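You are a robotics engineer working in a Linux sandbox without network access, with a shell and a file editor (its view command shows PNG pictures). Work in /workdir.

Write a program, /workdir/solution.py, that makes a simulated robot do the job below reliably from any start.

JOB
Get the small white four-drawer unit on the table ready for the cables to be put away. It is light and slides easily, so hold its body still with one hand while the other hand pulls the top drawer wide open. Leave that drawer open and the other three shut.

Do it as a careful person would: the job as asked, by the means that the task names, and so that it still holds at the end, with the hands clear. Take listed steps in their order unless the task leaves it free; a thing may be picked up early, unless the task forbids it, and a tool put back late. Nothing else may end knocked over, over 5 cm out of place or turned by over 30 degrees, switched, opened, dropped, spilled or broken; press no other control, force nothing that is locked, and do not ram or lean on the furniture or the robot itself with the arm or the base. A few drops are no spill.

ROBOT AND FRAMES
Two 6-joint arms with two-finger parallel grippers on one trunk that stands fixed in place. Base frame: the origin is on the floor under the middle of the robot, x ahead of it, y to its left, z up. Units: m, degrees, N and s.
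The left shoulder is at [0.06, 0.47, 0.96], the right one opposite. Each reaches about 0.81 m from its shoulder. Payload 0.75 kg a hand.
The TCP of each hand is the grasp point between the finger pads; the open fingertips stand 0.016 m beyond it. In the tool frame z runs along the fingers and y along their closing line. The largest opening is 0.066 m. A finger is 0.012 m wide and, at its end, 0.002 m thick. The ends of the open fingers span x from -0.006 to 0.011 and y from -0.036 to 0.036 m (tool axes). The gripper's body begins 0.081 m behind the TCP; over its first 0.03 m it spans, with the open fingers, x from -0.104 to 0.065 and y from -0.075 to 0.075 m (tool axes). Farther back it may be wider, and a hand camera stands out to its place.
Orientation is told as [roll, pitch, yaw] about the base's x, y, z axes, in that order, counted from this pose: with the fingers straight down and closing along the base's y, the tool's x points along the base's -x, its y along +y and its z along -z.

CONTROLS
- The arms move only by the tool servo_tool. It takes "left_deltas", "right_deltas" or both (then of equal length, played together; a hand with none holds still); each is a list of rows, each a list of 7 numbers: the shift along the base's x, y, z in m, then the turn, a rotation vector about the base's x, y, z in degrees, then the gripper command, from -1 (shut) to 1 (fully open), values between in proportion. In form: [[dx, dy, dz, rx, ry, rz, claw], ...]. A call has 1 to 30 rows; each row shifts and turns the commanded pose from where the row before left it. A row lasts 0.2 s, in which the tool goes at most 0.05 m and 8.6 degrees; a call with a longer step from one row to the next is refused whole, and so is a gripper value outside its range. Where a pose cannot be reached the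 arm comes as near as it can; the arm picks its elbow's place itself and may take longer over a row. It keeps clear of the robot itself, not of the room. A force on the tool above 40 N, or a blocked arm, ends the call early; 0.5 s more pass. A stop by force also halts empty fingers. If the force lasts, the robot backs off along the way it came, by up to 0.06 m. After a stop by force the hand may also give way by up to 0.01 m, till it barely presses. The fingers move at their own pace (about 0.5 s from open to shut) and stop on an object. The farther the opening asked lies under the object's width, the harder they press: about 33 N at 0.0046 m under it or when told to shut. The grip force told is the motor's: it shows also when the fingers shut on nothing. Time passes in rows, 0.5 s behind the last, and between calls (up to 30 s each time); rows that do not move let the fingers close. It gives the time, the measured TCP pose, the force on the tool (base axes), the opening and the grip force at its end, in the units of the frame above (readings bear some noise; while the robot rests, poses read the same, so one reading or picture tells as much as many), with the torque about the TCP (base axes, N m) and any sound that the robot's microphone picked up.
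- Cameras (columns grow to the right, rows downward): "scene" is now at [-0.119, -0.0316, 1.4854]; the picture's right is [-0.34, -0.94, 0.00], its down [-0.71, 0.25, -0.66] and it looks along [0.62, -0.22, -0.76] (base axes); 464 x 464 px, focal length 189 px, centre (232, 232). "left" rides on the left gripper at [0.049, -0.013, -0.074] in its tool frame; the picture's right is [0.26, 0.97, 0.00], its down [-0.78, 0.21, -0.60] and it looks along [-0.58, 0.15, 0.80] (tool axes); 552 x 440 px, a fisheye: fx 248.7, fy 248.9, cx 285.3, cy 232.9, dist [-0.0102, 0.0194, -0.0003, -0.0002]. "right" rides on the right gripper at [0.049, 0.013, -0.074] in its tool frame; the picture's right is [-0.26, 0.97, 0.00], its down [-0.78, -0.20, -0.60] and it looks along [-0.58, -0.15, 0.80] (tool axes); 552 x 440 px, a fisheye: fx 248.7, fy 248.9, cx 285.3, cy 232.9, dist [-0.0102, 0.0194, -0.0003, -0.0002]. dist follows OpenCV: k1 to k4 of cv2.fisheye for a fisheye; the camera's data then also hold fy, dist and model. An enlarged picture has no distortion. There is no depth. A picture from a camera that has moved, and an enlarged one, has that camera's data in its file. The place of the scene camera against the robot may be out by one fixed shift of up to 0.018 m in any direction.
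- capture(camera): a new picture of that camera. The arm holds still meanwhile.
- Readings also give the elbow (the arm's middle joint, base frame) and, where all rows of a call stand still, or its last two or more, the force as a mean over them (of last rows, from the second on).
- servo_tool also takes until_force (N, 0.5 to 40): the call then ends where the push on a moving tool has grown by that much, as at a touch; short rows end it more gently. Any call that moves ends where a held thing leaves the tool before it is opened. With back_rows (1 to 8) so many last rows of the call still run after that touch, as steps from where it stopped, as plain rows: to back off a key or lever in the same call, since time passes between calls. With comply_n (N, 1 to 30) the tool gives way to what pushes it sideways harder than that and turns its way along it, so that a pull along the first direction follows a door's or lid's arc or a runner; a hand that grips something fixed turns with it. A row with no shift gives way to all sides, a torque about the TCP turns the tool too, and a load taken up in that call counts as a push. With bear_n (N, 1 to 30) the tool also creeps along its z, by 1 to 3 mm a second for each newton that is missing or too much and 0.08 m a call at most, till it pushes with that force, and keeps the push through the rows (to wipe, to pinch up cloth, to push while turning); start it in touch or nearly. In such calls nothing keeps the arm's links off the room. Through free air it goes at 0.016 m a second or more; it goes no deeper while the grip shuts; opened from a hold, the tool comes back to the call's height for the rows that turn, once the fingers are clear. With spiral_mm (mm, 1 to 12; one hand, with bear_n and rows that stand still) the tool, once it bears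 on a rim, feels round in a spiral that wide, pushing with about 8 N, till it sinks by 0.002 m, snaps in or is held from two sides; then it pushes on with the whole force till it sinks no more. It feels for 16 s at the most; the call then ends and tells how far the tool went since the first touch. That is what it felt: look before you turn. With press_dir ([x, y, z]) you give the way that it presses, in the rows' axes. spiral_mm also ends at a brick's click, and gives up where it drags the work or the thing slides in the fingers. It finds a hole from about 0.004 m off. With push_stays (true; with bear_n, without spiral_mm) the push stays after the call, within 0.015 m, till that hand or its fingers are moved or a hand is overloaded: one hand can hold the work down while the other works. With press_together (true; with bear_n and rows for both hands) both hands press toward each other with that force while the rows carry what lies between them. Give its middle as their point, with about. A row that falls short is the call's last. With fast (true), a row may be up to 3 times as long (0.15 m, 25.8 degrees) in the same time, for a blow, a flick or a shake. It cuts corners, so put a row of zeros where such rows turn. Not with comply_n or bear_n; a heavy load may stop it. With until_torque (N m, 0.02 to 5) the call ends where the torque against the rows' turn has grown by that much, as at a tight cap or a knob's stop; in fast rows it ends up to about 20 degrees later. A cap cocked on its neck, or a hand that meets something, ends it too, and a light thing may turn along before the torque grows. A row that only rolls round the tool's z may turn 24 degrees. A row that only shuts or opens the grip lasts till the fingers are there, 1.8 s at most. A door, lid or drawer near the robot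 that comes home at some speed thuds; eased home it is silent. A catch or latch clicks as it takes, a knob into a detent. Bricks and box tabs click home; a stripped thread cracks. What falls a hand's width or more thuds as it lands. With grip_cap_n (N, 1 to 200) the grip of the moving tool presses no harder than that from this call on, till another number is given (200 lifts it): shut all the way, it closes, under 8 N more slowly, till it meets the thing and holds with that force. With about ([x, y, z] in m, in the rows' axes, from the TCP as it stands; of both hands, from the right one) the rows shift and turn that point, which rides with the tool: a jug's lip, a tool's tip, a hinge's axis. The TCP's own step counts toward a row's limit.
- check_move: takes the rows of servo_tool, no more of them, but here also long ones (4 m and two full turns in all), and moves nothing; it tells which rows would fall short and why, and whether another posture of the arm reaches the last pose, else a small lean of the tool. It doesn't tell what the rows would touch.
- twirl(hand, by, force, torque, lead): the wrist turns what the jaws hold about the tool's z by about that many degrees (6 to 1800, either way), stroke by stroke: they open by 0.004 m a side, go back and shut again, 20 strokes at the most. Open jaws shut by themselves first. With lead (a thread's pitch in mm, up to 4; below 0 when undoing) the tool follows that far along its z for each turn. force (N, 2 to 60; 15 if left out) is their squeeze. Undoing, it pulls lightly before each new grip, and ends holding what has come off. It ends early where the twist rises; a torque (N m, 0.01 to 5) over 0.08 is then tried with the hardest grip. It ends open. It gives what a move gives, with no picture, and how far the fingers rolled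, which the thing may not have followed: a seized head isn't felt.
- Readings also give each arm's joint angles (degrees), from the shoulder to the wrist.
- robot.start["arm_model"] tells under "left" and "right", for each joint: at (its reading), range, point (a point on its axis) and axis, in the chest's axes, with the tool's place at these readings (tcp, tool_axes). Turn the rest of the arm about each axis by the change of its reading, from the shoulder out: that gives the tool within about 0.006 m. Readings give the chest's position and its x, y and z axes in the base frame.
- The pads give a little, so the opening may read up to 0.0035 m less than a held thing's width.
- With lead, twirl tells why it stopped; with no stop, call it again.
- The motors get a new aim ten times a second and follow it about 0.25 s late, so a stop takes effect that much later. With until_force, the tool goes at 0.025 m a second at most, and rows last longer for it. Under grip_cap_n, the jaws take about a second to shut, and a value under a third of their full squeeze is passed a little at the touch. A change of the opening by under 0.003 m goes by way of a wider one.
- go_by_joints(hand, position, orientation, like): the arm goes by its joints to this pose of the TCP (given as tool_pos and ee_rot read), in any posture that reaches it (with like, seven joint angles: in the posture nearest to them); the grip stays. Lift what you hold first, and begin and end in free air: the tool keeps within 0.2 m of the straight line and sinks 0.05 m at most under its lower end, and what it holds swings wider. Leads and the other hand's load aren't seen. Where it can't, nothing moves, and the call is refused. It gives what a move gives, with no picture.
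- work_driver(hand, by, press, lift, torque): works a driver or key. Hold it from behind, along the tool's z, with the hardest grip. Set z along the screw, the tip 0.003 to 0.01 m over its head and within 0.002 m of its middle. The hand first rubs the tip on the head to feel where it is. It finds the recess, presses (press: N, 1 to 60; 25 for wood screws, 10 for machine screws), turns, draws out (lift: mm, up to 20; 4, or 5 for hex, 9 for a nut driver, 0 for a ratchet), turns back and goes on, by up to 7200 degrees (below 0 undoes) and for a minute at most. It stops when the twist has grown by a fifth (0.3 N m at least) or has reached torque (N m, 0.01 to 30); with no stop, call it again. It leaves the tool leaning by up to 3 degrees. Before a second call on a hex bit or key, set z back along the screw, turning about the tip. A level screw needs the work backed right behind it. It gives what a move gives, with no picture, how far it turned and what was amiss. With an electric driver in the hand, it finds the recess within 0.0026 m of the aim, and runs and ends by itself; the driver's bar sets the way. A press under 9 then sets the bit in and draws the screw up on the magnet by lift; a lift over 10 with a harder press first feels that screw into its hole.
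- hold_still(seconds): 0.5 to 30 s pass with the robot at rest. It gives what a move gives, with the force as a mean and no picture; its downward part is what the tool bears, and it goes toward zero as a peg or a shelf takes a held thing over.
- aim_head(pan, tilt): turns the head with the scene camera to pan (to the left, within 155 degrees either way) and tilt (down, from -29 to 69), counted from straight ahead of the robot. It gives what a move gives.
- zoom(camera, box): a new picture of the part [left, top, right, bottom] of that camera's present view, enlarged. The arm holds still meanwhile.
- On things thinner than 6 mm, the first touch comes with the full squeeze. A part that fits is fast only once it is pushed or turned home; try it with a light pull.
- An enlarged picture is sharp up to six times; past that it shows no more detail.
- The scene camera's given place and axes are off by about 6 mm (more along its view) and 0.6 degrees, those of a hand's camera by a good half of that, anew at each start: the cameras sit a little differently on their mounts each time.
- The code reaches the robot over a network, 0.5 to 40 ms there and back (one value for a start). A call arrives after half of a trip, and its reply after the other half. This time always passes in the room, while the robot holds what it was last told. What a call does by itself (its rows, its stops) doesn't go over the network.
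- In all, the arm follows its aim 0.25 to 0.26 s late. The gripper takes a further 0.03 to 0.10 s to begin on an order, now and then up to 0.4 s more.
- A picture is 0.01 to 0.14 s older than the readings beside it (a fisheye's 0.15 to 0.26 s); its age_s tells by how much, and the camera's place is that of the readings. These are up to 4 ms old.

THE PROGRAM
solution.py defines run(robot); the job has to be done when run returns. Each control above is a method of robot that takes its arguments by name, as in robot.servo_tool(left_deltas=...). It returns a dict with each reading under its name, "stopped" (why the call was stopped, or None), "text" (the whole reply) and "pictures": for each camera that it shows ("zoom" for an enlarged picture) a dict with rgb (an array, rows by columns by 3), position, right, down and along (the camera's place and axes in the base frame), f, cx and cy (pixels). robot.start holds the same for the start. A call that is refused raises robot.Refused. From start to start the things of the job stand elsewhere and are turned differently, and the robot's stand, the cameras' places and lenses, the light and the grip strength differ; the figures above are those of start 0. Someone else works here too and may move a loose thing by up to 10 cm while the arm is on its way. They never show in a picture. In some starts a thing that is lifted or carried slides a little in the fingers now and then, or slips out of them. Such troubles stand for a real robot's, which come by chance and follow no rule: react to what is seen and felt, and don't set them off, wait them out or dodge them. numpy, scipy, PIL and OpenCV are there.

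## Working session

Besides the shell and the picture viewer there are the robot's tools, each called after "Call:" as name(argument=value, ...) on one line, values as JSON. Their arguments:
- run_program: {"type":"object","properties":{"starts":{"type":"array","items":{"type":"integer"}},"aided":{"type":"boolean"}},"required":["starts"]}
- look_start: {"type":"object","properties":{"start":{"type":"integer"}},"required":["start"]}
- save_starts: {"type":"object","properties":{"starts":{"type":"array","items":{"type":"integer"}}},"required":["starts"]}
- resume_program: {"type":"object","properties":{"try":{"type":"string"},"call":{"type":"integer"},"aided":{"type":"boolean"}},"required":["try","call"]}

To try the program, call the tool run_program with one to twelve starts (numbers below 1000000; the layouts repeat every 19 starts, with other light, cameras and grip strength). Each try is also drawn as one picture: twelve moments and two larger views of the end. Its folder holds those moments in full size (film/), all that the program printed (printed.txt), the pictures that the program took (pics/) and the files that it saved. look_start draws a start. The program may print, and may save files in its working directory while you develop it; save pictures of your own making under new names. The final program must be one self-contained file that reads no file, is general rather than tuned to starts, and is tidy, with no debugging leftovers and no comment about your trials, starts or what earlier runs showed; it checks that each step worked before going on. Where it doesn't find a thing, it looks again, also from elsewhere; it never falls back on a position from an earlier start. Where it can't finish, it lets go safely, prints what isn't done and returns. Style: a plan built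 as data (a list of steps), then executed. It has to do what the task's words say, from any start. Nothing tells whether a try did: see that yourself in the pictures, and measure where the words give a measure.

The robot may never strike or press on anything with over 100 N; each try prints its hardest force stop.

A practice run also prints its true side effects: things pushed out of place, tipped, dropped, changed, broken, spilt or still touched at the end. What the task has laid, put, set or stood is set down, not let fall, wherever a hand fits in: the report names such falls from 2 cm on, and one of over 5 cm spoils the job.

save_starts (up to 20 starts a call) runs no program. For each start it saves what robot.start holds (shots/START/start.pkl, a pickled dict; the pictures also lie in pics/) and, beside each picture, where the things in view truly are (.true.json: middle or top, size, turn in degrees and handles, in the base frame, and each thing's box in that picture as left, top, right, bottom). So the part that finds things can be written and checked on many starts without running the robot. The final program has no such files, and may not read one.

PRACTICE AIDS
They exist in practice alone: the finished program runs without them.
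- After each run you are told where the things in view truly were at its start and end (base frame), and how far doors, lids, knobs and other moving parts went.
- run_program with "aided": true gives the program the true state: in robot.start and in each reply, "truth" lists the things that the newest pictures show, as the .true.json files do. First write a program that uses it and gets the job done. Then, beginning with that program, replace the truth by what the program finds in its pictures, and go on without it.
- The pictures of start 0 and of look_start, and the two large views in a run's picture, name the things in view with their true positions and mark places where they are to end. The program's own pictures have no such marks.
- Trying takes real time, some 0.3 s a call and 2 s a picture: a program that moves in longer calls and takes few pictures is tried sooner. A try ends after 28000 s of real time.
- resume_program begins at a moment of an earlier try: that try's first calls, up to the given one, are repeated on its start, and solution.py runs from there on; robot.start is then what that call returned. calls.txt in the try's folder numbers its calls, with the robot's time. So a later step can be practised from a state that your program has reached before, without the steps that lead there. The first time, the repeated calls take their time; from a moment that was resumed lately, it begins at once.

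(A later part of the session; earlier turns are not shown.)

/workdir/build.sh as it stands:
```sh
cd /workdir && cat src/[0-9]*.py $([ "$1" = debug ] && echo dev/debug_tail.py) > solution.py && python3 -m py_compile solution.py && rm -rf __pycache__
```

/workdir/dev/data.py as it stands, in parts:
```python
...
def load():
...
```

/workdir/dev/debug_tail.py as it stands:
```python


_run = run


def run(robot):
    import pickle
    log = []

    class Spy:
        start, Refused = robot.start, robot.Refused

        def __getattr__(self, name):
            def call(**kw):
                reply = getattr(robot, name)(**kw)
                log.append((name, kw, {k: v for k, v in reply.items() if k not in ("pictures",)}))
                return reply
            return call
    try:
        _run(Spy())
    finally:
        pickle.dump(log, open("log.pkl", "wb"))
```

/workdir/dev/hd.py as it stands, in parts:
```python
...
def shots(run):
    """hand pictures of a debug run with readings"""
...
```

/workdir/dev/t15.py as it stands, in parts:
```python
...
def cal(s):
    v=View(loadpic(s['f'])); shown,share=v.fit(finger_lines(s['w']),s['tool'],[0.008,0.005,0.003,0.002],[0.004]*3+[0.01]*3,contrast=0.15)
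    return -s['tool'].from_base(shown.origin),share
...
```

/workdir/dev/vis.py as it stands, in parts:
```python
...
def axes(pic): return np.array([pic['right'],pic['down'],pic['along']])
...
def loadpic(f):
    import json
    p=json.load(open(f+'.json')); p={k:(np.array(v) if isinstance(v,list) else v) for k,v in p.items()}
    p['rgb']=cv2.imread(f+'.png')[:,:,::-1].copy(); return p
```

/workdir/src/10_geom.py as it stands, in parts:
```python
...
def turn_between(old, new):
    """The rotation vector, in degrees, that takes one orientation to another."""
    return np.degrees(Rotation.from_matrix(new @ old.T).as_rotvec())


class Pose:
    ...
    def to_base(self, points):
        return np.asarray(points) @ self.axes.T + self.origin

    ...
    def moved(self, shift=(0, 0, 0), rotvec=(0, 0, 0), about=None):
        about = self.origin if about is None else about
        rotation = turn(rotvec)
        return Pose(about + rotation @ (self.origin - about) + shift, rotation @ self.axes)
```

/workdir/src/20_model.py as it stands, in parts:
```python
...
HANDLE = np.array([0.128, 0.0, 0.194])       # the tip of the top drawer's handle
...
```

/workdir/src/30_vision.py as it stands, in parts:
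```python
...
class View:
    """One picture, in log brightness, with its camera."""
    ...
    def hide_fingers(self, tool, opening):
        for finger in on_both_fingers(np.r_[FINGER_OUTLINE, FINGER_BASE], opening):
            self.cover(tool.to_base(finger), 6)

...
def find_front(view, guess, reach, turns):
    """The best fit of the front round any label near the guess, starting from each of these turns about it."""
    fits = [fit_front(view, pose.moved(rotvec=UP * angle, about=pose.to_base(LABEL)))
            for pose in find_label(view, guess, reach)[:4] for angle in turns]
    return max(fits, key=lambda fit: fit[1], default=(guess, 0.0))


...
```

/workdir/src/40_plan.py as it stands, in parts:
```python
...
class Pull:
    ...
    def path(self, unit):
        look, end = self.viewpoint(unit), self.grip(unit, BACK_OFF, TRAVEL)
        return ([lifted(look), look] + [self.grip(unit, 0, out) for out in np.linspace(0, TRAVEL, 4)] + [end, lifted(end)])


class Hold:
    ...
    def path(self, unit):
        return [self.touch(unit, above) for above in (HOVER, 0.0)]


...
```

View /workdir/runs/019_start106/film.png

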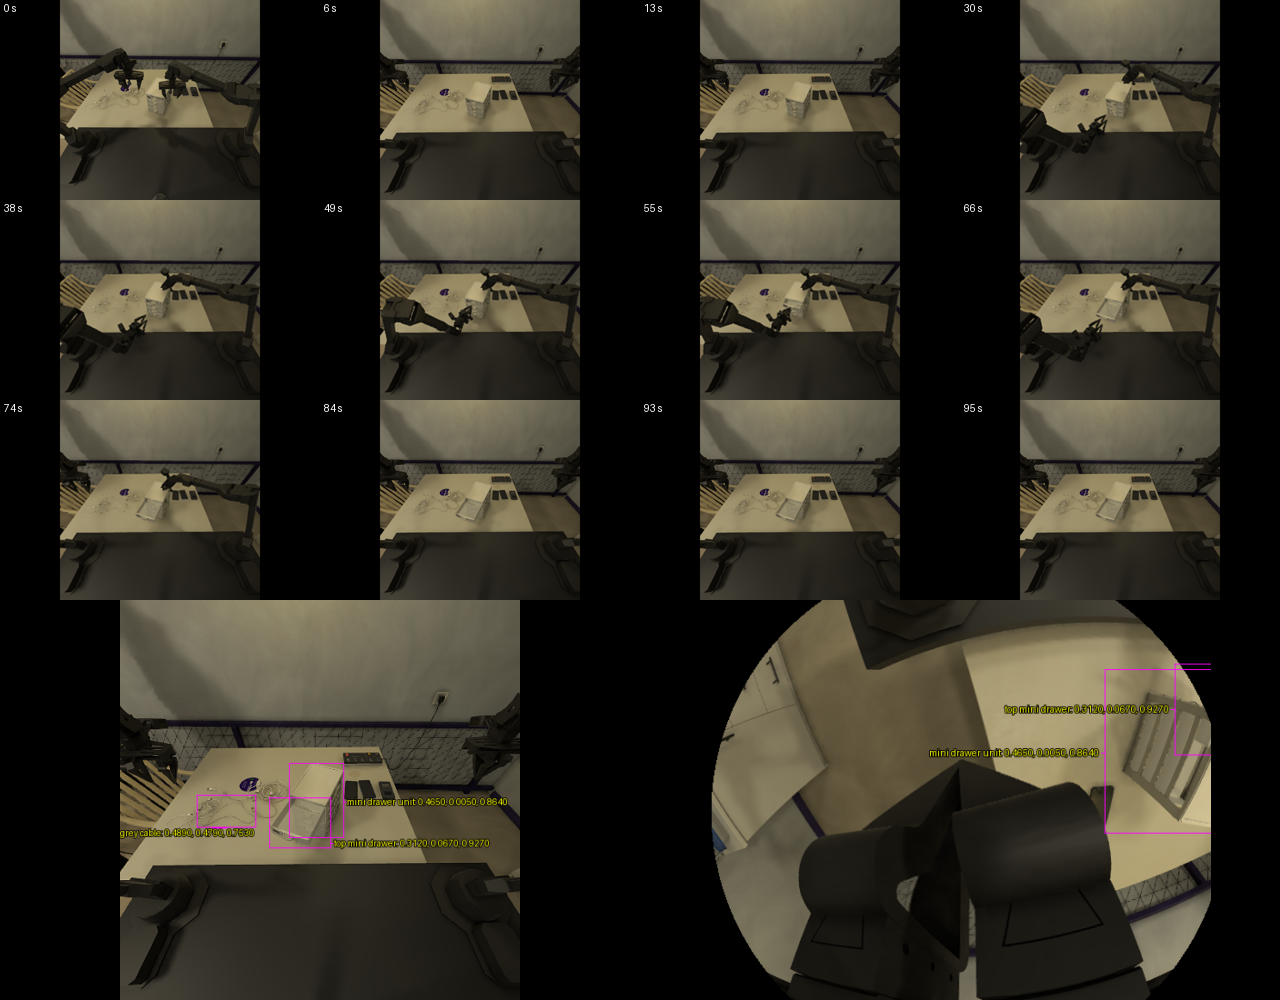

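```bash
cd /workdir && ls runs/020_start114 runs/020_start114/pics | tr '\n' ' '; echo; sed -n 25,70p runs/020_start114/calls.txt | cut -c1-200
```

```text
runs/020_start114: calls.txt film film.png pics printed.txt solution.py  runs/020_start114/pics: 000_left.json 000_left.png 000_right.json 000_right.png 000_scene.json 000_scene.png 004_scene.json 004_scene.png 005_zoom.json 005_zoom.png 006_scene.json 006_scene.png 007_zoom.json 007_zoom.png 013_right.json 013_right.png 021_scene.json 021_scene.png 022_zoom.json 022_zoom.png 023_scene.json 023_scene.png 024_zoom.json 024_zoom.png 030_right.json 030_right.png 034_right.json 034_right.png 039_right.json 039_right.png 042_right.json 042_right.png 046_right.json 046_right.png 049_right.json 049_right.png 063_right.json 063_right.png 066_right.json 066_right.png 079_right.json 079_right.png 092_scene.json 092_scene.png 093_zoom.json 093_zoom.png 094_scene.json 094_scene.png 095_zoom.json 095_zoom.png 096_scene.json 096_scene.png 097_zoom.json 097_zoom.png 
25 43.5 s hold_still
26 43.5 s capture
27 49.5 s servo_tool
28 50.5 s hold_still
29 50.5 s capture
30 52.7 s servo_tool
31 57.2 s servo_tool
32 58.2 s hold_still
33 58.2 s capture
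34 61.2 s servo_tool
35 62.2 s hold_still
36 62.2 s capture
37 63.8 s servo_tool
38 64.8 s hold_still
39 64.8 s capture
40 65.8 s servo_tool
41 66.8 s hold_still
42 66.8 s capture
43 68.6 s servo_tool
44 70.1 s servo_tool
45 71.6 s servo_tool
46 74.2 s servo_tool
47 76.7 s servo_tool
48 78.2 s servo_tool
49 79.7 s servo_tool
50 81.2 s servo_tool
51 81.9 s servo_tool
52 82.9 s hold_still
53 83.0 s capture
54 84.0 s servo_tool
55 85.0 s hold_still
56 85.0 s capture
57 86.6 s servo_tool
58 88.5 s servo_tool
59 90.0 s servo_tool
60 92.0 s servo_tool
61 93.9 s servo_tool
62 95.4 s servo_tool
63 97.1 s servo_tool
64 98.6 s servo_tool
65 99.6 s hold_still
66 99.6 s capture
67 101.0 s servo_tool
68 103.5 s servo_tool
69 106.2 s go_by_joints
70 108.1 s servo_tool
```

View /workdir/runs/020_start114/film.png

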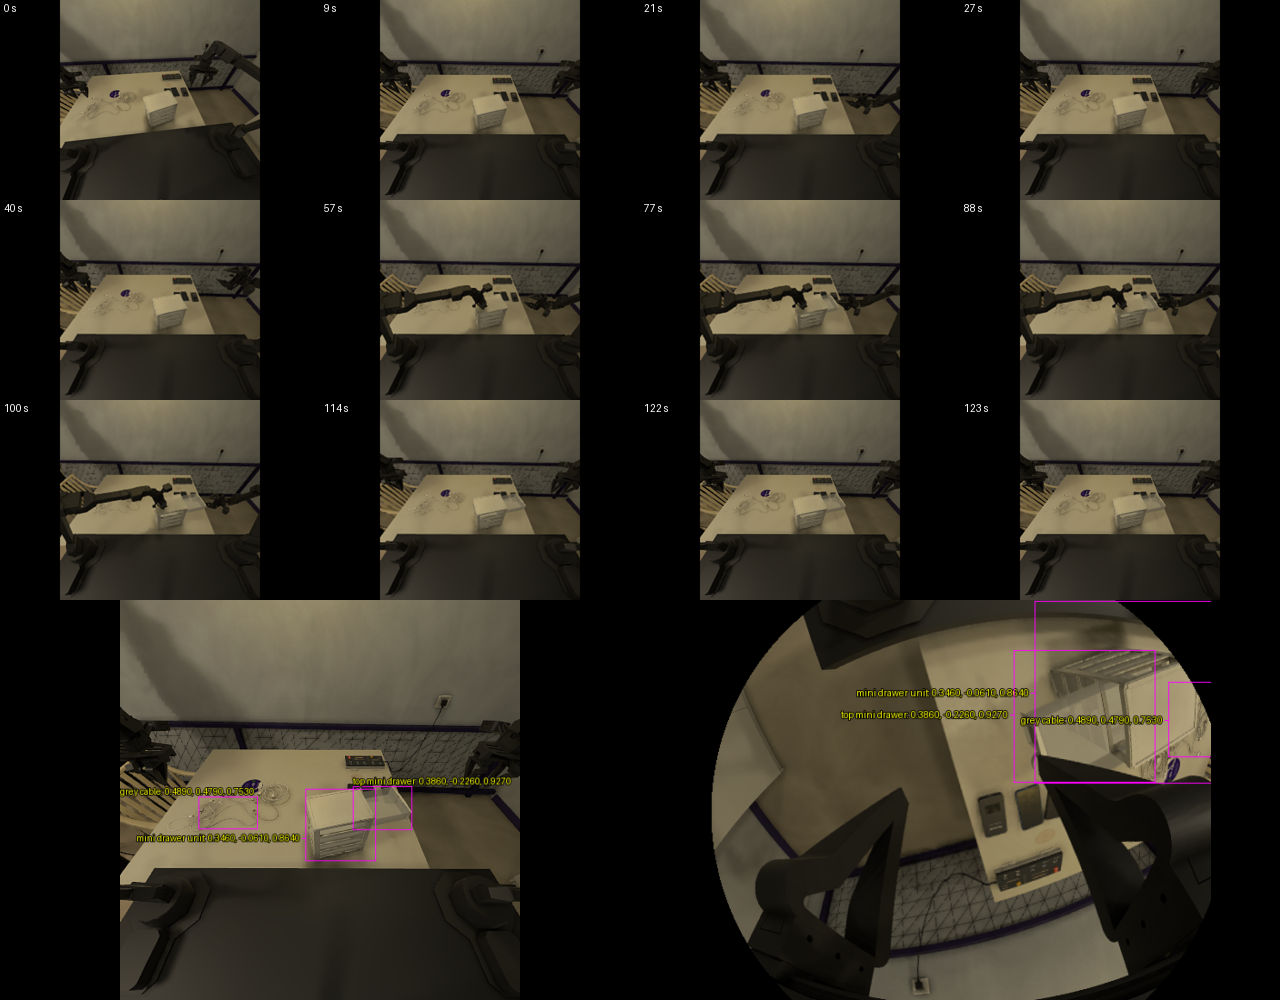

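Call:
run_program(starts=[133,152,171,190,209,228,1005,2017,30011,40507,500003,777777])

```text
start 133: the program ran to its end; ended at 109 s after 71 calls; force stops 0; side effects: none; picture: runs/021_start133/film.png
truly, at the start (base frame, m): mini drawer unit middle [0.348, -0.06, 0.864], turned 15.0 degrees; top mini drawer middle [0.352, -0.078, 0.927], slid to 0.0 (shut 0.0, open 0.15); grey cable middle [0.489, 0.479, 0.753]; ivory cable middle [0.552, 0.448, 0.752]; beige cable usb-a plug middle [0.503, 0.338, 0.754], turned 132.0 degrees; thin white cable middle [0.51, 0.607, 0.752]; grey cable usb-a plug middle [0.516, 0.621, 0.754], turned -88.0 degrees; thin white cable usb-c plug middle [0.477, 0.658, 0.753], turned 4.0 degrees; beige cable usb-c plug middle [0.577, 0.353, 0.753], turned -104.0 degrees; thick white cable usb-c plug middle [0.597, 0.38, 0.753], turned -42.0 degrees; ivory cable usb-c plug middle [0.581, 0.599, 0.753], turned 27.0 degrees; grey cable usb-c plug middle [0.627, 0.529, 0.753], turned 131.0 degrees; second mini drawer middle [0.352, -0.078, 0.874], slid to 0.0 (shut 0.0, open 0.15); ivory cable usb-a plug middle [0.639, 0.348, 0.754], turned -106.0 degrees
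truly, at the end (base frame, m): mini drawer unit middle [0.347, -0.061, 0.864], turned 14.0 degrees; top mini drawer middle [0.385, -0.219, 0.927], slid to 0.143 (shut 0.0, open 0.15); grey cable middle [0.489, 0.479, 0.753]
truly, parts that move: top mini drawer slides from 0 (shut) to 150 (open) mm: 0 at the start, 0 to 143 on the way, 143 at the end; second mini drawer slides from 0 (shut) to 150 (open) mm: 0 at the start, 0 to 0.1 on the way, 0.1 at the end; third mini drawer slides from 0 (shut) to 150 (open) mm: 0 at the start, 0 to 0.2 on the way, 0.1 at the end; bottom mini drawer slides from 0 (shut) to 150 (open) mm: 0 at the start, 0 to 0.2 on the way, -0 at the end
Couldn't face its top drawer: the unit doesn't stand as the scene camera saw it.
Done: the top drawer stands about 0.14 m open.

start 152: the program ran to its end; ended at 133 s after 86 calls; force stops 0; side effects: none; picture: runs/021_start152/film.png
truly, at the start (base frame, m): mini drawer unit middle [0.348, -0.06, 0.864], turned 15.0 degrees; top mini drawer middle [0.352, -0.078, 0.927], slid to 0.0 (shut 0.0, open 0.15); second mini drawer middle [0.352, -0.078, 0.874], slid to 0.0 (shut 0.0, open 0.15); third mini drawer middle [0.352, -0.078, 0.822], slid to 0.0 (shut 0.0, open 0.15); bottom mini drawer middle [0.352, -0.078, 0.769], slid to 0.0 (shut 0.0, open 0.15)
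truly, at the end (base frame, m): mini drawer unit middle [0.347, -0.061, 0.864], turned 14.0 degrees; top mini drawer middle [0.387, -0.222, 0.927], slid to 0.1472 (shut 0.0, open 0.15); grey cable middle [0.489, 0.479, 0.753]
truly, parts that move: top mini drawer slides from 0 (shut) to 150 (open) mm: 0 at the start, 0 to 147.2 on the way, 147.2 at the end; second mini drawer slides from 0 (shut) to 150 (open) mm: 0 at the start, 0 to 0.1 on the way, 0 at the end; third mini drawer slides from 0 (shut) to 150 (open) mm: 0 at the start, 0 to 0.7 on the way, 0 at the end; bottom mini drawer slides from 0 (shut) to 150 (open) mm: 0 at the start, 0 to 1 on the way, 0 at the end
Couldn't face its top drawer: the unit doesn't stand as the scene camera saw it.
Couldn't pull the top drawer wide open: the fingers aren't on the handle, they read 0.000 m.
Done: the top drawer stands about 0.15 m open.

start 171: the program ran to its end; ended at 109 s after 69 calls; force stops 0; side effects: none; picture: runs/021_start171/film.png
truly, at the start (base frame, m): mini drawer unit middle [0.348, -0.06, 0.864], turned 15.0 degrees; top mini drawer middle [0.352, -0.078, 0.927], slid to 0.0 (shut 0.0, open 0.15); grey cable middle [0.489, 0.479, 0.753]; ivory cable middle [0.552, 0.447, 0.752]; beige cable usb-a plug middle [0.504, 0.338, 0.754], turned 132.0 degrees; thin white cable middle [0.51, 0.607, 0.752]; grey cable usb-a plug middle [0.516, 0.621, 0.754], turned -89.0 degrees; thin white cable usb-c plug middle [0.477, 0.658, 0.753], turned 4.0 degrees; beige cable usb-c plug middle [0.577, 0.353, 0.753], turned -104.0 degrees; thick white cable usb-c plug middle [0.597, 0.38, 0.753], turned -42.0 degrees; second mini drawer middle [0.352, -0.078, 0.874], slid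 to 0.0 (shut 0.0, open 0.15); ivory cable usb-c plug middle [0.581, 0.599, 0.753], turned 27.0 degrees; grey cable usb-c plug middle [0.627, 0.529, 0.753], turned 131.0 degrees; ivory cable usb-a plug middle [0.639, 0.348, 0.754], turned -106.0 degrees; beige cable middle [0.594, 0.266, 0.753]; third mini drawer middle [0.352, -0.078, 0.822], slid to 0.0 (shut 0.0, open 0.15)
truly, at the end (base frame, m): mini drawer unit middle [0.346, -0.062, 0.864], turned 14.0 degrees; top mini drawer middle [0.385, -0.219, 0.927], slid to 0.1427 (shut 0.0, open 0.15); grey cable middle [0.489, 0.479, 0.753]
truly, parts that move: top mini drawer slides from 0 (shut) to 150 (open) mm: 0 at the start, 0 to 142.7 on the way, 142.7 at the end; second mini drawer slides from 0 (shut) to 150 (open) mm: 0 at the start, 0 to 0.1 on the way, 0.1 at the end; third mini drawer slides from 0 (shut) to 150 (open) mm: 0 at the start, 0 to 0.4 on the way, 0.3 at the end; bottom mini drawer slides from 0 (shut) to 150 (open) mm: 0 at the start, 0 to 0.4 on the way, -0 at the end
Couldn't face its top drawer: the unit doesn't stand as the scene camera saw it.
Done: the top drawer stands about 0.14 m open.

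start 190: the program ran to its end; ended at 106 s after 68 calls; force stops 0; side effects: none; picture: runs/021_start190/film.png
truly, at the start (base frame, m): mini drawer unit middle [0.348, -0.06, 0.864], turned 15.0 degrees; top mini drawer middle [0.352, -0.078, 0.927], slid to 0.0 (shut 0.0, open 0.15); second mini drawer middle [0.352, -0.078, 0.874], slid to 0.0 (shut 0.0, open 0.15); grey cable middle [0.489, 0.479, 0.753]; ivory cable middle [0.552, 0.448, 0.752]; beige cable usb-a plug middle [0.503, 0.338, 0.754], turned 132.0 degrees; thin white cable middle [0.51, 0.607, 0.752]; third mini drawer middle [0.352, -0.078, 0.822], slid to 0.0 (shut 0.0, open 0.15); grey cable usb-a plug middle [0.516, 0.621, 0.754], turned -88.0 degrees; thin white cable usb-c plug middle [0.477, 0.658, 0.753], turned 4.0 degrees; beige cable usb-c plug middle [0.577, 0.353, 0.753], turned -104.0 degrees; thick white cable usb-c plug middle [0.597, 0.38, 0.753], turned -42.0 degrees; ivory cable usb-c plug middle [0.581, 0.599, 0.753], turned 27.0 degrees; grey cable usb-c plug middle [0.627, 0.529, 0.753], turned 131.0 degrees
truly, at the end (base frame, m): mini drawer unit middle [0.347, -0.061, 0.864], turned 14.0 degrees; top mini drawer middle [0.386, -0.22, 0.927], slid to 0.1448 (shut 0.0, open 0.15); grey cable middle [0.489, 0.479, 0.753]
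truly, parts that move: top mini drawer slides from 0 (shut) to 150 (open) mm: 0 at the start, 0 to 144.8 on the way, 144.8 at the end; second mini drawer slides from 0 (shut) to 150 (open) mm: 0 at the start, 0 to 0 on the way, 0 at the end; third mini drawer slides from 0 (shut) to 150 (open) mm: 0 at the start, 0 to 0.5 on the way, 0.4 at the end; bottom mini drawer slides from 0 (shut) to 150 (open) mm: 0 at the start, 0 to 0.8 on the way, 0.1 at the end
Couldn't face its top drawer: the unit doesn't stand as the scene camera saw it.
Done: the top drawer stands about 0.14 m open.

start 209: the program ran to its end; ended at 109 s after 69 calls; force stops 0; side effects: none; picture: runs/021_start209/film.png
truly, at the start (base frame, m): mini drawer unit middle [0.348, -0.06, 0.864], turned 15.0 degrees; top mini drawer middle [0.352, -0.078, 0.927], slid to 0.0 (shut 0.0, open 0.15); grey cable middle [0.489, 0.479, 0.753]; second mini drawer middle [0.352, -0.078, 0.874], slid to 0.0 (shut 0.0, open 0.15); ivory cable middle [0.552, 0.448, 0.752]; beige cable usb-a plug middle [0.503, 0.338, 0.754], turned 132.0 degrees; thin white cable middle [0.51, 0.607, 0.752]; grey cable usb-a plug middle [0.516, 0.621, 0.754], turned -88.0 degrees; third mini drawer middle [0.352, -0.078, 0.822], slid to 0.0 (shut 0.0, open 0.15); thin white cable usb-c plug middle [0.477, 0.658, 0.753], turned 4.0 degrees; beige cable usb-c plug middle [0.577, 0.353, 0.753], turned -104.0 degrees; thick white cable usb-c plug middle [0.597, 0.38, 0.753], turned -42.0 degrees; ivory cable usb-c plug middle [0.581, 0.599, 0.753], turned 27.0 degrees; grey cable usb-c plug middle [0.627, 0.529, 0.753], turned 131.0 degrees; ivory cable usb-a plug middle [0.639, 0.348, 0.754],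 turned -106.0 degrees; bottom mini drawer middle [0.352, -0.078, 0.769], slid to 0.0 (shut 0.0, open 0.15)
truly, at the end (base frame, m): mini drawer unit middle [0.346, -0.062, 0.864], turned 14.0 degrees; top mini drawer middle [0.384, -0.219, 0.927], slid to 0.1428 (shut 0.0, open 0.15); grey cable middle [0.489, 0.479, 0.753]
truly, parts that move: top mini drawer slides from 0 (shut) to 150 (open) mm: 0 at the start, 0 to 142.8 on the way, 142.8 at the end; second mini drawer slides from 0 (shut) to 150 (open) mm: 0 at the start, 0 to 0.1 on the way, 0.1 at the end; third mini drawer slides from 0 (shut) to 150 (open) mm: 0 at the start, 0 to 0.2 on the way, 0 at the end; bottom mini drawer slides from 0 (shut) to 150 (open) mm: 0 at the start, 0 to 0.2 on the way, 0 at the end
Couldn't face its top drawer: the unit doesn't stand as the scene camera saw it.
Done: the top drawer stands about 0.14 m open.

start 228: the program ran to its end; ended at 109 s after 70 calls; force stops 0; side effects: none; picture: runs/021_start228/film.png
truly, at the start (base frame, m): mini drawer unit middle [0.348, -0.06, 0.864], turned 15.0 degrees; top mini drawer middle [0.352, -0.078, 0.927], slid to 0.0 (shut 0.0, open 0.15); grey cable middle [0.489, 0.479, 0.753]; ivory cable middle [0.552, 0.447, 0.752]; beige cable usb-a plug middle [0.504, 0.338, 0.754], turned 132.0 degrees; thin white cable middle [0.51, 0.607, 0.752]; grey cable usb-a plug middle [0.516, 0.621, 0.754], turned -89.0 degrees; thin white cable usb-c plug middle [0.477, 0.658, 0.753], turned 4.0 degrees; thick white cable usb-c plug middle [0.597, 0.38, 0.753], turned -42.0 degrees; ivory cable usb-c plug middle [0.581, 0.599, 0.753], turned 27.0 degrees; grey cable usb-c plug middle [0.627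, 0.529, 0.753], turned 131.0 degrees; second mini drawer middle [0.352, -0.078, 0.874], slid to 0.0 (shut 0.0, open 0.15); ivory cable usb-a plug middle [0.639, 0.348, 0.754], turned -106.0 degrees; beige cable middle [0.594, 0.266, 0.753]; thin white cable usb-a plug middle [0.661, 0.625, 0.754], turned 177.0 degrees; thick white cable middle [0.654, 0.284, 0.754]
truly, at the end (base frame, m): mini drawer unit middle [0.346, -0.062, 0.864], turned 14.0 degrees; top mini drawer middle [0.384, -0.22, 0.927], slid to 0.1435 (shut 0.0, open 0.15); grey cable middle [0.489, 0.479, 0.753]
truly, parts that move: top mini drawer slides from 0 (shut) to 150 (open) mm: 0 at the start, 0 to 143.5 on the way, 143.5 at the end; second mini drawer slides from 0 (shut) to 150 (open) mm: 0 at the start, 0 to 0 on the way, 0 at the end; third mini drawer slides from 0 (shut) to 150 (open) mm: 0 at the start, 0 to 0.2 on the way, 0.2 at the end; bottom mini drawer slides from 0 (shut) to 150 (open) mm: 0 at the start, 0 to 0.5 on the way, -0 at the end
Couldn't face its top drawer: the unit doesn't stand as the scene camera saw it.
Done: the top drawer stands about 0.14 m open.

start 1005: the program ran to its end; ended at 82 s after 52 calls; force stops 0; side effects: none; picture: runs/021_start1005/film.png
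truly, at the start (base frame, m): mini drawer unit middle [0.406, -0.16, 0.864], turned -166.0 degrees; top mini drawer middle [0.402, -0.142, 0.927], slid to 0.0 (shut 0.0, open 0.15); second mini drawer middle [0.402, -0.142, 0.874], slid to 0.0 (shut 0.0, open 0.15); third mini drawer middle [0.402, -0.142, 0.822], slid to 0.0 (shut 0.0, open 0.15); bottom mini drawer middle [0.402, -0.142, 0.769], slid to 0.0 (shut 0.0, open 0.15)
truly, at the end (base frame, m): mini drawer unit middle [0.407, -0.159, 0.864], turned -166.0 degrees; top mini drawer middle [0.366, 0.002, 0.927], slid to 0.1475 (shut 0.0, open 0.15); second mini drawer middle [0.402, -0.141, 0.874], slid to 0.0 (shut 0.0, open 0.15)
truly, parts that move: top mini drawer slides from 0 (shut) to 150 (open) mm: 0 at the start, 0 to 147.5 on the way, 147.5 at the end; second mini drawer slides from 0 (shut) to 150 (open) mm: 0 at the start, 0 to 0 on the way, 0 at the end; third mini drawer slides from 0 (shut) to 150 (open) mm: 0 at the start, 0 to 0.2 on the way, 0.2 at the end; bottom mini drawer slides from 0 (shut) to 150 (open) mm: 0 at the start, 0 to 0.1 on the way, 0.1 at the end
Done: the top drawer stands about 0.15 m open.

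start 2017: the program ran to its end; ended at 97 s after 54 calls; force stops 0; side effects: none; picture: runs/021_start2017/film.png
truly, at the start (base frame, m): mini drawer unit middle [0.491, 0.012, 0.864], turned -104.0 degrees; top mini drawer middle [0.473, 0.017, 0.927], slid to 0.0 (shut 0.0, open 0.15); second mini drawer middle [0.473, 0.017, 0.874], slid to 0.0 (shut 0.0, open 0.15); third mini drawer middle [0.473, 0.017, 0.822], slid to 0.0 (shut 0.0, open 0.15); bottom mini drawer middle [0.473, 0.017, 0.769], slid to 0.0 (shut 0.0, open 0.15); beige cable usb-a plug middle [0.504, 0.288, 0.754], turned 132.0 degrees
truly, at the end (base frame, m): mini drawer unit middle [0.492, 0.011, 0.864], turned -104.0 degrees; top mini drawer middle [0.331, 0.052, 0.927], slid to 0.1465 (shut 0.0, open 0.15); grey cable middle [0.489, 0.429, 0.753]
truly, parts that move: top mini drawer slides from 0 (shut) to 150 (open) mm: 0 at the start, 0 to 146.5 on the way, 146.5 at the end; second mini drawer slides from 0 (shut) to 150 (open) mm: 0 at the start, 0 to 0.1 on the way, 0.1 at the end; third mini drawer slides from 0 (shut) to 150 (open) mm: 0 at the start, 0 to 0.6 on the way, 0.6 at the end; bottom mini drawer slides from 0 (shut) to 150 (open) mm: 0 at the start, 0 to 1.7 on the way, 1.7 at the end
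Done: the top drawer stands about 0.15 m open.

start 30011: the program ran to its end; ended at 81 s after 52 calls; force stops 0; side effects: none; picture: runs/021_start30011/film.png
truly, at the start (base frame, m): mini drawer unit middle [0.343, -0.08, 0.864], turned 168.0 degrees; top mini drawer middle [0.347, -0.062, 0.927], slid to 0.0 (shut 0.0, open 0.15); second mini drawer middle [0.347, -0.062, 0.874], slid to 0.0 (shut 0.0, open 0.15); third mini drawer middle [0.347, -0.062, 0.822], slid to 0.0 (shut 0.0, open 0.15); bottom mini drawer middle [0.347, -0.062, 0.769], slid to 0.0 (shut 0.0, open 0.15); beige cable usb-a plug middle [0.504, 0.288, 0.754], turned 132.0 degrees; beige cable middle [0.594, 0.216, 0.753]; beige cable usb-c plug middle [0.577, 0.303, 0.753], turned -104.0 degrees; thick white cable usb-a plug middle [0.619, 0.219, 0.754], turned -88.0 degrees
truly, at the end (base frame, m): mini drawer unit middle [0.343, -0.081, 0.864], turned 168.0 degrees; top mini drawer middle [0.378, 0.081, 0.927], slid to 0.1467 (shut 0.0, open 0.15); grey cable middle [0.489, 0.429, 0.753]
truly, parts that move: top mini drawer slides from 0 (shut) to 150 (open) mm: 0 at the start, 0 to 146.7 on the way, 146.7 at the end; second mini drawer slides from 0 (shut) to 150 (open) mm: 0 at the start, 0 to 0.1 on the way, 0.1 at the end; third mini drawer slides from 0 (shut) to 150 (open) mm: 0 at the start, 0 to 0.1 on the way, -0 at the end; bottom mini drawer slides from 0 (shut) to 150 (open) mm: 0 at the start, 0 to 0.1 on the way, -0 at the end
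Done: the top drawer stands about 0.15 m open.

start 40507: the program ran to its end; ended at 92 s after 57 calls; force stops 0; side effects: none; picture: runs/021_start40507/film.png
truly, at the start (base frame, m): mini drawer unit middle [0.529, 0.028, 0.864], turned -93.0 degrees; top mini drawer middle [0.51, 0.029, 0.927], slid to 0.0 (shut 0.0, open 0.15); second mini drawer middle [0.51, 0.029, 0.874], slid to 0.0 (shut 0.0, open 0.15); third mini drawer middle [0.51, 0.029, 0.822], slid to 0.0 (shut 0.0, open 0.15); bottom mini drawer middle [0.51, 0.029, 0.769], slid to 0.0 (shut 0.0, open 0.15); beige cable usb-a plug middle [0.503, 0.338, 0.754], turned 132.0 degrees; beige cable middle [0.594, 0.266, 0.753]; beige cable usb-c plug middle [0.577, 0.353, 0.753], turned -104.0 degrees; thick white cable usb-a plug middle [0.619, 0.269, 0.754], turned -88.0 degrees
truly, at the end (base frame, m): mini drawer unit middle [0.528, 0.028, 0.864], turned -93.0 degrees; top mini drawer middle [0.365, 0.037, 0.927], slid to 0.1444 (shut 0.0, open 0.15); grey cable middle [0.489, 0.479, 0.753]
truly, parts that move: top mini drawer slides from 0 (shut) to 150 (open) mm: 0 at the start, 0 to 144.4 on the way, 144.4 at the end; second mini drawer slides from 0 (shut) to 150 (open) mm: 0 at the start, 0 to 0 on the way, 0 at the end; third mini drawer slides from 0 (shut) to 150 (open) mm: 0 at the start, 0 to 0 on the way, 0 at the end; bottom mini drawer slides from 0 (shut) to 150 (open) mm: 0 at the start, 0 to 0.1 on the way, 0.1 at the end
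Done: the top drawer stands about 0.15 m open.

start 500003: the program ran to its end; ended at 92 s after 57 calls; force stops 0; side effects: none; picture: runs/021_start500003/film.png
truly, at the start (base frame, m): mini drawer unit middle [0.529, 0.028, 0.864], turned -93.0 degrees; top mini drawer middle [0.51, 0.029, 0.927], slid to 0.0 (shut 0.0, open 0.15); second mini drawer middle [0.51, 0.029, 0.874], slid to 0.0 (shut 0.0, open 0.15); third mini drawer middle [0.51, 0.029, 0.822], slid to 0.0 (shut 0.0, open 0.15); bottom mini drawer middle [0.51, 0.029, 0.769], slid to 0.0 (shut 0.0, open 0.15); beige cable usb-a plug middle [0.504, 0.338, 0.754], turned 132.0 degrees; beige cable middle [0.594, 0.266, 0.753]; beige cable usb-c plug middle [0.577, 0.353, 0.753], turned -104.0 degrees; thick white cable usb-a plug middle [0.619, 0.269, 0.754], turned -88.0 degrees
truly, at the end (base frame, m): mini drawer unit middle [0.529, 0.029, 0.864], turned -93.0 degrees; top mini drawer middle [0.365, 0.037, 0.927], slid to 0.1452 (shut 0.0, open 0.15); grey cable middle [0.489, 0.479, 0.753]
truly, parts that move: top mini drawer slides from 0 (shut) to 150 (open) mm: 0 at the start, 0 to 145.2 on the way, 145.2 at the end; second mini drawer slides from 0 (shut) to 150 (open) mm: 0 at the start, 0 to 0.1 on the way, 0.1 at the end; third mini drawer slides from 0 (shut) to 150 (open) mm: 0 at the start, 0 to 0.1 on the way, 0.1 at the end; bottom mini drawer slides from 0 (shut) to 150 (open) mm: 0 at the start, 0 to 0 on the way, 0 at the end
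Done: the top drawer stands about 0.15 m open.

start 777777: the program ran to its end; ended at 82 s after 51 calls; force stops 0; side effects: none; picture: runs/021_start777777/film.png
truly, at the start (base frame, m): mini drawer unit middle [0.335, 0.005, 0.864], turned 166.0 degrees; top mini drawer middle [0.34, 0.023, 0.927], slid to 0.0 (shut 0.0, open 0.15); second mini drawer middle [0.34, 0.023, 0.874], slid to 0.0 (shut 0.0, open 0.15); third mini drawer middle [0.34, 0.023, 0.822], slid to 0.0 (shut 0.0, open 0.15); bottom mini drawer middle [0.34, 0.023, 0.769], slid to 0.0 (shut 0.0, open 0.15)
truly, at the end (base frame, m): mini drawer unit middle [0.336, 0.006, 0.864], turned 167.0 degrees; top mini drawer middle [0.374, 0.166, 0.927], slid to 0.1453 (shut 0.0, open 0.15); grey cable middle [0.489, 0.529, 0.753]; beige cable usb-a plug middle [0.503, 0.388, 0.754], turned 132.0 degrees
truly, parts that move: top mini drawer slides from 0 (shut) to 150 (open) mm: 0 at the start, 0 to 145.3 on the way, 145.3 at the end; second mini drawer slides from 0 (shut) to 150 (open) mm: 0 at the start, 0 to 0.1 on the way, 0.1 at the end; third mini drawer slides from 0 (shut) to 150 (open) mm: 0 at the start, 0 to 0 on the way, 0 at the end; bottom mini drawer slides from 0 (shut) to 150 (open) mm: 0 at the start, 0 to 0.3 on the way, 0.2 at the end
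Done: the top drawer stands about 0.14 m open.
```

```bash
cd /workdir && cp solution.py dev/final_v1.py && md5sum solution.py && sh build.sh debug
```

```text
9bd72532cae40c707ea1f21180cc6dd8  solution.py
```

Call:
run_program(starts=[114,152,133])

```text
start 114: the program ran to its end; ended at 108 s after 68 calls; force stops 0; side effects: none; picture: runs/022_start114/film.png
truly, at the start (base frame, m): mini drawer unit middle [0.348, -0.06, 0.864], turned 15.0 degrees; top mini drawer middle [0.352, -0.078, 0.927], slid to 0.0 (shut 0.0, open 0.15); grey cable middle [0.489, 0.479, 0.753]; ivory cable middle [0.552, 0.448, 0.752]; beige cable usb-a plug middle [0.503, 0.338, 0.754], turned 132.0 degrees; second mini drawer middle [0.352, -0.078, 0.874], slid to 0.0 (shut 0.0, open 0.15); thin white cable middle [0.51, 0.607, 0.752]; grey cable usb-a plug middle [0.516, 0.621, 0.754], turned -88.0 degrees; thin white cable usb-c plug middle [0.477, 0.658, 0.753], turned 4.0 degrees; beige cable usb-c plug middle [0.577, 0.353, 0.753], turned -104.0 degrees; thick white cable usb-c plug middle [0.597, 0.38, 0.753], turned -42.0 degrees; ivory cable usb-c plug middle [0.581, 0.599, 0.753], turned 27.0 degrees; grey cable usb-c plug middle [0.627, 0.529, 0.753], turned 131.0 degrees; third mini drawer middle [0.352, -0.078, 0.822], slid to 0.0 (shut 0.0, open 0.15); ivory cable usb-a plug middle [0.639, 0.348, 0.754], turned -106.0 degrees; beige cable middle [0.594, 0.266, 0.753]
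truly, at the end (base frame, m): mini drawer unit middle [0.345, -0.062, 0.864], turned 13.0 degrees; top mini drawer middle [0.383, -0.22, 0.927], slid to 0.1431 (shut 0.0, open 0.15); grey cable middle [0.489, 0.479, 0.753]
truly, parts that move: top mini drawer slides from 0 (shut) to 150 (open) mm: 0 at the start, 0 to 143.1 on the way, 143.1 at the end; second mini drawer slides from 0 (shut) to 150 (open) mm: 0 at the start, 0 to 0.1 on the way, 0.1 at the end; third mini drawer slides from 0 (shut) to 150 (open) mm: 0 at the start, 0 to 0.3 on the way, 0.2 at the end; bottom mini drawer slides from 0 (shut) to 150 (open) mm: 0 at the start, 0 to 0.8 on the way, 0 at the end
Couldn't face its top drawer: the unit doesn't stand as the scene camera saw it.
Done: the top drawer stands about 0.14 m open.

start 152: the program ran to its end; ended at 116 s after 71 calls; force stops 0; side effects: none; picture: runs/022_start152/film.png
truly, at the start (base frame, m): mini drawer unit middle [0.348, -0.06, 0.864], turned 15.0 degrees; top mini drawer middle [0.352, -0.078, 0.927], slid to 0.0 (shut 0.0, open 0.15); second mini drawer middle [0.352, -0.078, 0.874], slid to 0.0 (shut 0.0, open 0.15); third mini drawer middle [0.352, -0.078, 0.822], slid to 0.0 (shut 0.0, open 0.15); bottom mini drawer middle [0.352, -0.078, 0.769], slid to 0.0 (shut 0.0, open 0.15)
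truly, at the end (base frame, m): mini drawer unit middle [0.347, -0.062, 0.864], turned 14.0 degrees; top mini drawer middle [0.387, -0.219, 0.927], slid to 0.1434 (shut 0.0, open 0.15); grey cable middle [0.489, 0.479, 0.753]
truly, parts that move: top mini drawer slides from 0 (shut) to 150 (open) mm: 0 at the start, 0 to 143.4 on the way, 143.4 at the end; second mini drawer slides from 0 (shut) to 150 (open) mm: 0 at the start, 0 to 0 on the way, 0 at the end; third mini drawer slides from 0 (shut) to 150 (open) mm: 0 at the start, 0 to 0.2 on the way, 0.1 at the end; bottom mini drawer slides from 0 (shut) to 150 (open) mm: 0 at the start, 0 to 0.3 on the way, 0 at the end
Couldn't face its top drawer: the unit doesn't stand as the scene camera saw it.
Done: the top drawer stands about 0.14 m open.

start 133: the program ran to its end; ended at 107 s after 70 calls; force stops 0; side effects: none; picture: runs/022_start133/film.png
truly, at the start (base frame, m): mini drawer unit middle [0.348, -0.06, 0.864], turned 15.0 degrees; top mini drawer middle [0.352, -0.078, 0.927], slid to 0.0 (shut 0.0, open 0.15); grey cable middle [0.489, 0.479, 0.753]; ivory cable middle [0.552, 0.448, 0.752]; beige cable usb-a plug middle [0.503, 0.338, 0.754], turned 132.0 degrees; thin white cable middle [0.51, 0.607, 0.752]; grey cable usb-a plug middle [0.516, 0.621, 0.754], turned -88.0 degrees; thin white cable usb-c plug middle [0.477, 0.658, 0.753], turned 4.0 degrees; beige cable usb-c plug middle [0.577, 0.353, 0.753], turned -104.0 degrees; thick white cable usb-c plug middle [0.597, 0.38, 0.753], turned -42.0 degrees; ivory cable usb-c plug middle [0.581, 0.599, 0.753], turned 27.0 degrees; grey cable usb-c plug middle [0.627, 0.529, 0.753], turned 131.0 degrees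; second mini drawer middle [0.352, -0.078, 0.874], slid to 0.0 (shut 0.0, open 0.15); ivory cable usb-a plug middle [0.639, 0.348, 0.754], turned -106.0 degrees
truly, at the end (base frame, m): mini drawer unit middle [0.347, -0.061, 0.864], turned 14.0 degrees; top mini drawer middle [0.385, -0.218, 0.927], slid to 0.1434 (shut 0.0, open 0.15); grey cable middle [0.489, 0.479, 0.753]
truly, parts that move: top mini drawer slides from 0 (shut) to 150 (open) mm: 0 at the start, 0 to 143.4 on the way, 143.4 at the end; second mini drawer slides from 0 (shut) to 150 (open) mm: 0 at the start, 0 to 0 on the way, 0 at the end; third mini drawer slides from 0 (shut) to 150 (open) mm: 0 at the start, 0 to 0.3 on the way, 0 at the end; bottom mini drawer slides from 0 (shut) to 150 (open) mm: 0 at the start, 0 to 0.6 on the way, -0 at the end
Couldn't face its top drawer: the unit doesn't stand as the scene camera saw it.
Done: the top drawer stands about 0.14 m open.
```

```bash
cd /workdir && cat > dev/t26.py <<'EOF'
import sys; sys.path.insert(0,'dev')
from hd import *
np.set_printoptions(precision=0,suppress=True,linewidth=200,sign=' ')
for run in sys.argv[1:]:
    log=pickle.load(open(f'runs/{run}/log.pkl','rb')); u=shots(run)[0]['unit']; h=shots(run)[-1]['hand']; o=[];p0=None
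    for i,(n,kw,r) in enumerate(log,1):
        if n=='servo_tool' and h+'_deltas' in kw and kw[h+'_deltas'][0][6]<0:
            p=np.array(r[h+'_tool_pos']); p0=p if p0 is None else p0
            o.append('%s F%s w%.1f'%((p-p0)@u.axes*1e3,np.array(r[h+'_force'])@u.axes,r[h+'_grip_width']*1e3))
    print(run[4:],' | '.join(o[1:7]))
EOF
python3 dev/t26.py 022_start114 022_start152 022_start133 013_start19 013_start57 018_start20 018_start11
python3 - <<'EOF'
import cv2,glob,numpy as np,re
ims=[]
for run in ['020_start114','021_start152','021_start133','022_start114']:
    F=sorted(glob.glob(f'/workdir/runs/{run}/pics/*_right.png')); n=[int(re.search(r'(\d+)_right',f).group(1)) for f in F]
    k=[i for i in range(len(n)-1) if n[i]>35 and n[i+1]-n[i]>8][0]; print(run,n,n[k])
    ims.append(cv2.resize(np.clip(cv2.imread(F[k])[20:330,170:450]*1.4,0,255).astype(np.uint8),None,fx=1.7,fy=1.7,interpolation=cv2.INTER_CUBIC))
cv2.imwrite('/workdir/dev/m.png',np.hstack(ims))
EOF
```

```text
start114 [-25.  -3.   1.] F[  2.  10. -10.] w23.7 | [-25.  -3.   1.] F[ 1. 10. -5.] w9.8 | [23. -5.  1.] F[ -3. -11.   1.] w10.2 | [71. -3.  1.] F[-5. -9.  4.] w10.2 | [120.  -5.   1.] F[-6. -9.  4.] w10.6 | [122.  -4.   2.] F[-5. -9.  6.] w24.2
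start152 [-26.  -2.   1.] F[  2.  11. -10.] w23.5 | [-26.  -1.   3.] F[-0. 10. -1.] w9.3 | [21. -1.  4.] F[ -3. -10.   9.] w9.3 | [ 71.   1.   4.] F[-5. -9.  7.] w9.4 | [ 119.    2.    4.] F[-6. -8.  8.] w9.8 | [ 120.    1.    2.] F[-5. -8.  5.] w23.5
start133 [-24.  -4.   0.] F[  2.  12. -10.] w24.4 | [-24.  -4.   4.] F[  1.  11.   0.] w9.1 | [24. -3.  5.] F[-3. -9. 10.] w9.2 | [72. -1.  5.] F[-5. -6. 10.] w9.1 | [120.  -2.   5.] F[-5. -7. 12.] w9.1 | [122.  -5.   1.] F[-2. -5.  4.] w24.6
start19 [-26.  -2.  -2.] F[ 1.  7. -9.] w23.8 | [-26.  -1.  -1.] F[-0.  9. -2.] w10.5 | [22. -1.  0.] F[ -4. -11.   4.] w9.9 | [ 70.   1.   0.] F[-5. -9.  7.] w10.3 | [ 120.    1.    0.] F[-6. -8.  8.] w10.4 | [120.  -1.  -1.] F[-5. -9.  5.] w24.4
start57 [-28.  -2.  -1.] F[  2.  12. -10.] w23.9 | [-29.  -1.   2.] F[ 2.  7.  0.] w9.3 | [ 20.   1.   2.] F[-3. -9. 10.] w9.3 | [ 68.   3.   2.] F[-5. -7. 11.] w9.6 | [ 116.    1.    3.] F[-7. -6. 12.] w9.7 | [116.  -2.  -2.] F[-1. -2.  5.] w23.5
start20 [-27.   1.  -2.] F[  6. -12.   4.] w23.7 | [-27.   1.  -2.] F[  7. -14.   5.] w9.2 | [22.  2. -1.] F[-6. 12. -8.] w9.2 | [71.  1. -1.] F[-3. 14. -9.] w9.2 | [119.   2.  -0.] F[ -2.  14. -10.] w9.2 | [119.   1.  -0.] F[-2. -1.  2.] w24.2
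start11 [-24.   1.   0.] F[ 8. -6.  5.] w23.8 | [-25.   2.   4.] F[10. -7.  6.] w9.0 | [ 23.   2.   4.] F[-7.  9. -6.] w9.1 | [ 72.   0.   4.] F[-7.  9. -9.] w9.0 | [122.  -1.   4.] F[ -4.   9. -12.] w9.0 | [122.  -3.   4.] F[-2.  3. -9.] w23.8
020_start114 [0, 13, 30, 34, 39, 42, 46, 49, 63, 66, 79] 49
021_start152 [0, 14, 31, 35, 40, 45, 48, 51, 65, 69, 72, 85] 51
021_start133 [0, 13, 30, 34, 39, 45, 48, 52, 66] 52
022_start114 [0, 13, 30, 34, 39, 42, 46, 49, 63] 49
```

View /workdir/dev/m.png

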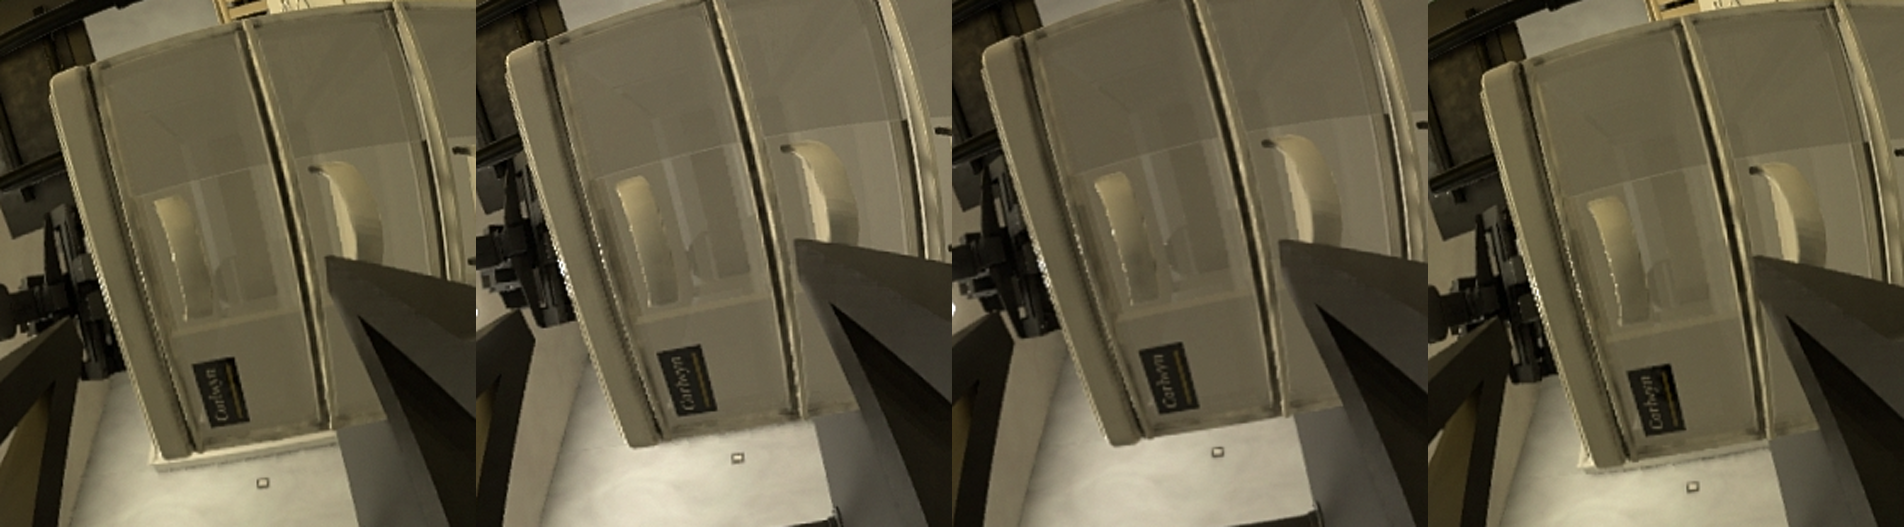

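```bash
cd /workdir && cat > dev/t27.py <<'EOF'
import sys,os; os.environ['OMP_NUM_THREADS']='1'; os.environ['OPENBLAS_NUM_THREADS']='1'; sys.path.insert(0,'dev')
from t15 import *
from multiprocessing import Pool
cv2.setNumThreads(1)
def job(run):
    S=shots(run); u=S[0]['unit']; mount=(np.zeros(3),0); log=pickle.load(open(f'runs/{run}/log.pkl','rb')); h=S[-1]['hand']
    g=[i for i,(n,kw,r) in enumerate(log,1) if n=='servo_tool' and h+'_deltas' in kw and -1<kw[h+'_deltas'][0][6]<0][0]
    S=[s for s in S if s['call']<g]
    for s in S:
        m=cal(s)
        if m[1]>max(mount[1],.6): mount=m
    f_=None; o=[]
    for s in S[-4:]:
        v=View(loadpic(s['f'])); v.camera=v.camera.moved(s['tool'].axes@mount[0]); v.hide_fingers(s['tool'],s['w'])
        f_,q=find_front(v,f_ or u,*((0.03,(0,-4,4)) if f_ else (.1,(0,-6,6,-12,12))))
        o.append('T%s H%s yaw %.0f'%(((s['tool'].origin-u.to_base(HANDLE))@u.axes*1e3).round(),((f_.to_base(HANDLE)-u.to_base(HANDLE))@u.axes*1e3),turn_between(u.axes,f_.axes)[2]))
    return run[4:]+' '+' | '.join(o)
with Pool() as p: print('\n'.join(p.map(job,sys.argv[1:],1)))
EOF
python3 dev/t27.py 022_start114 022_start152 022_start133 013_start19 013_start57 013_start38
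```

```text
start114 T[137. -62.  14.] H[-38.  -67.4 -16.9] yaw 10 | T[ 29. -83. -15.] H[-39.7 -48.1 -11.2] yaw 12 | T[ -7. -59. -13.] H[-34.  -40.1 -11.3] yaw 11 | T[ -0. -48. -14.] H[-32.8 -41.6 -11.8] yaw 12
start152 T[134. -28.  12.] H[-18.5 -59.9 -24.1] yaw 12 | T[ 45. -66. -23.] H[-24.9 -47.2 -17.7] yaw 12 | T[  8. -51. -21.] H[-23.3 -41.8 -16.1] yaw 11 | T[ 10. -47. -18.] H[-22.7 -42.4 -16.2] yaw 10
start133 T[142. -41.  14.] H[-24.  -65.6 -23.3] yaw 8 | T[ 43. -71. -23.] H[-25.5 -46.6 -16.2] yaw 11 | T[  7. -51. -21.] H[-24.5 -40.8 -15.7] yaw 11 | T[  8. -42. -20.] H[-20.8 -49.4 -15.7] yaw 11
start19 T[128. -51.  13.] H[-32.9 -62.3 -20. ] yaw 11 | T[ 34. -70. -18.] H[-32.8 -45.1 -14.6] yaw 13 | T[  1. -49. -17.] H[-29.9 -41.7 -13.8] yaw 11 | T[  2. -49. -14.] H[-31.1 -42.6 -14.1] yaw 10
start57 T[122. -52.  14.] H[-28.5 -63.6 -20.7] yaw 9 | T[ 37. -67. -18.] H[-25.2 -44.3 -17.7] yaw 12 | T[  7. -50. -19.] H[-24.2 -41.1 -16.3] yaw 11 | T[ 10. -46. -17.] H[-24.4 -42.  -16.3] yaw 11
start38 T[144. -34.  13.] H[-23.3 -63.6 -22.7] yaw 11 | T[ 38. -71. -19.] H[-25.2 -46.5 -16.7] yaw 10 | T[  7. -53. -16.] H[-26.4 -41.3 -16.1] yaw 11 | T[  6. -48. -17.] H[-25.  -41.9 -16.3] yaw 10
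```

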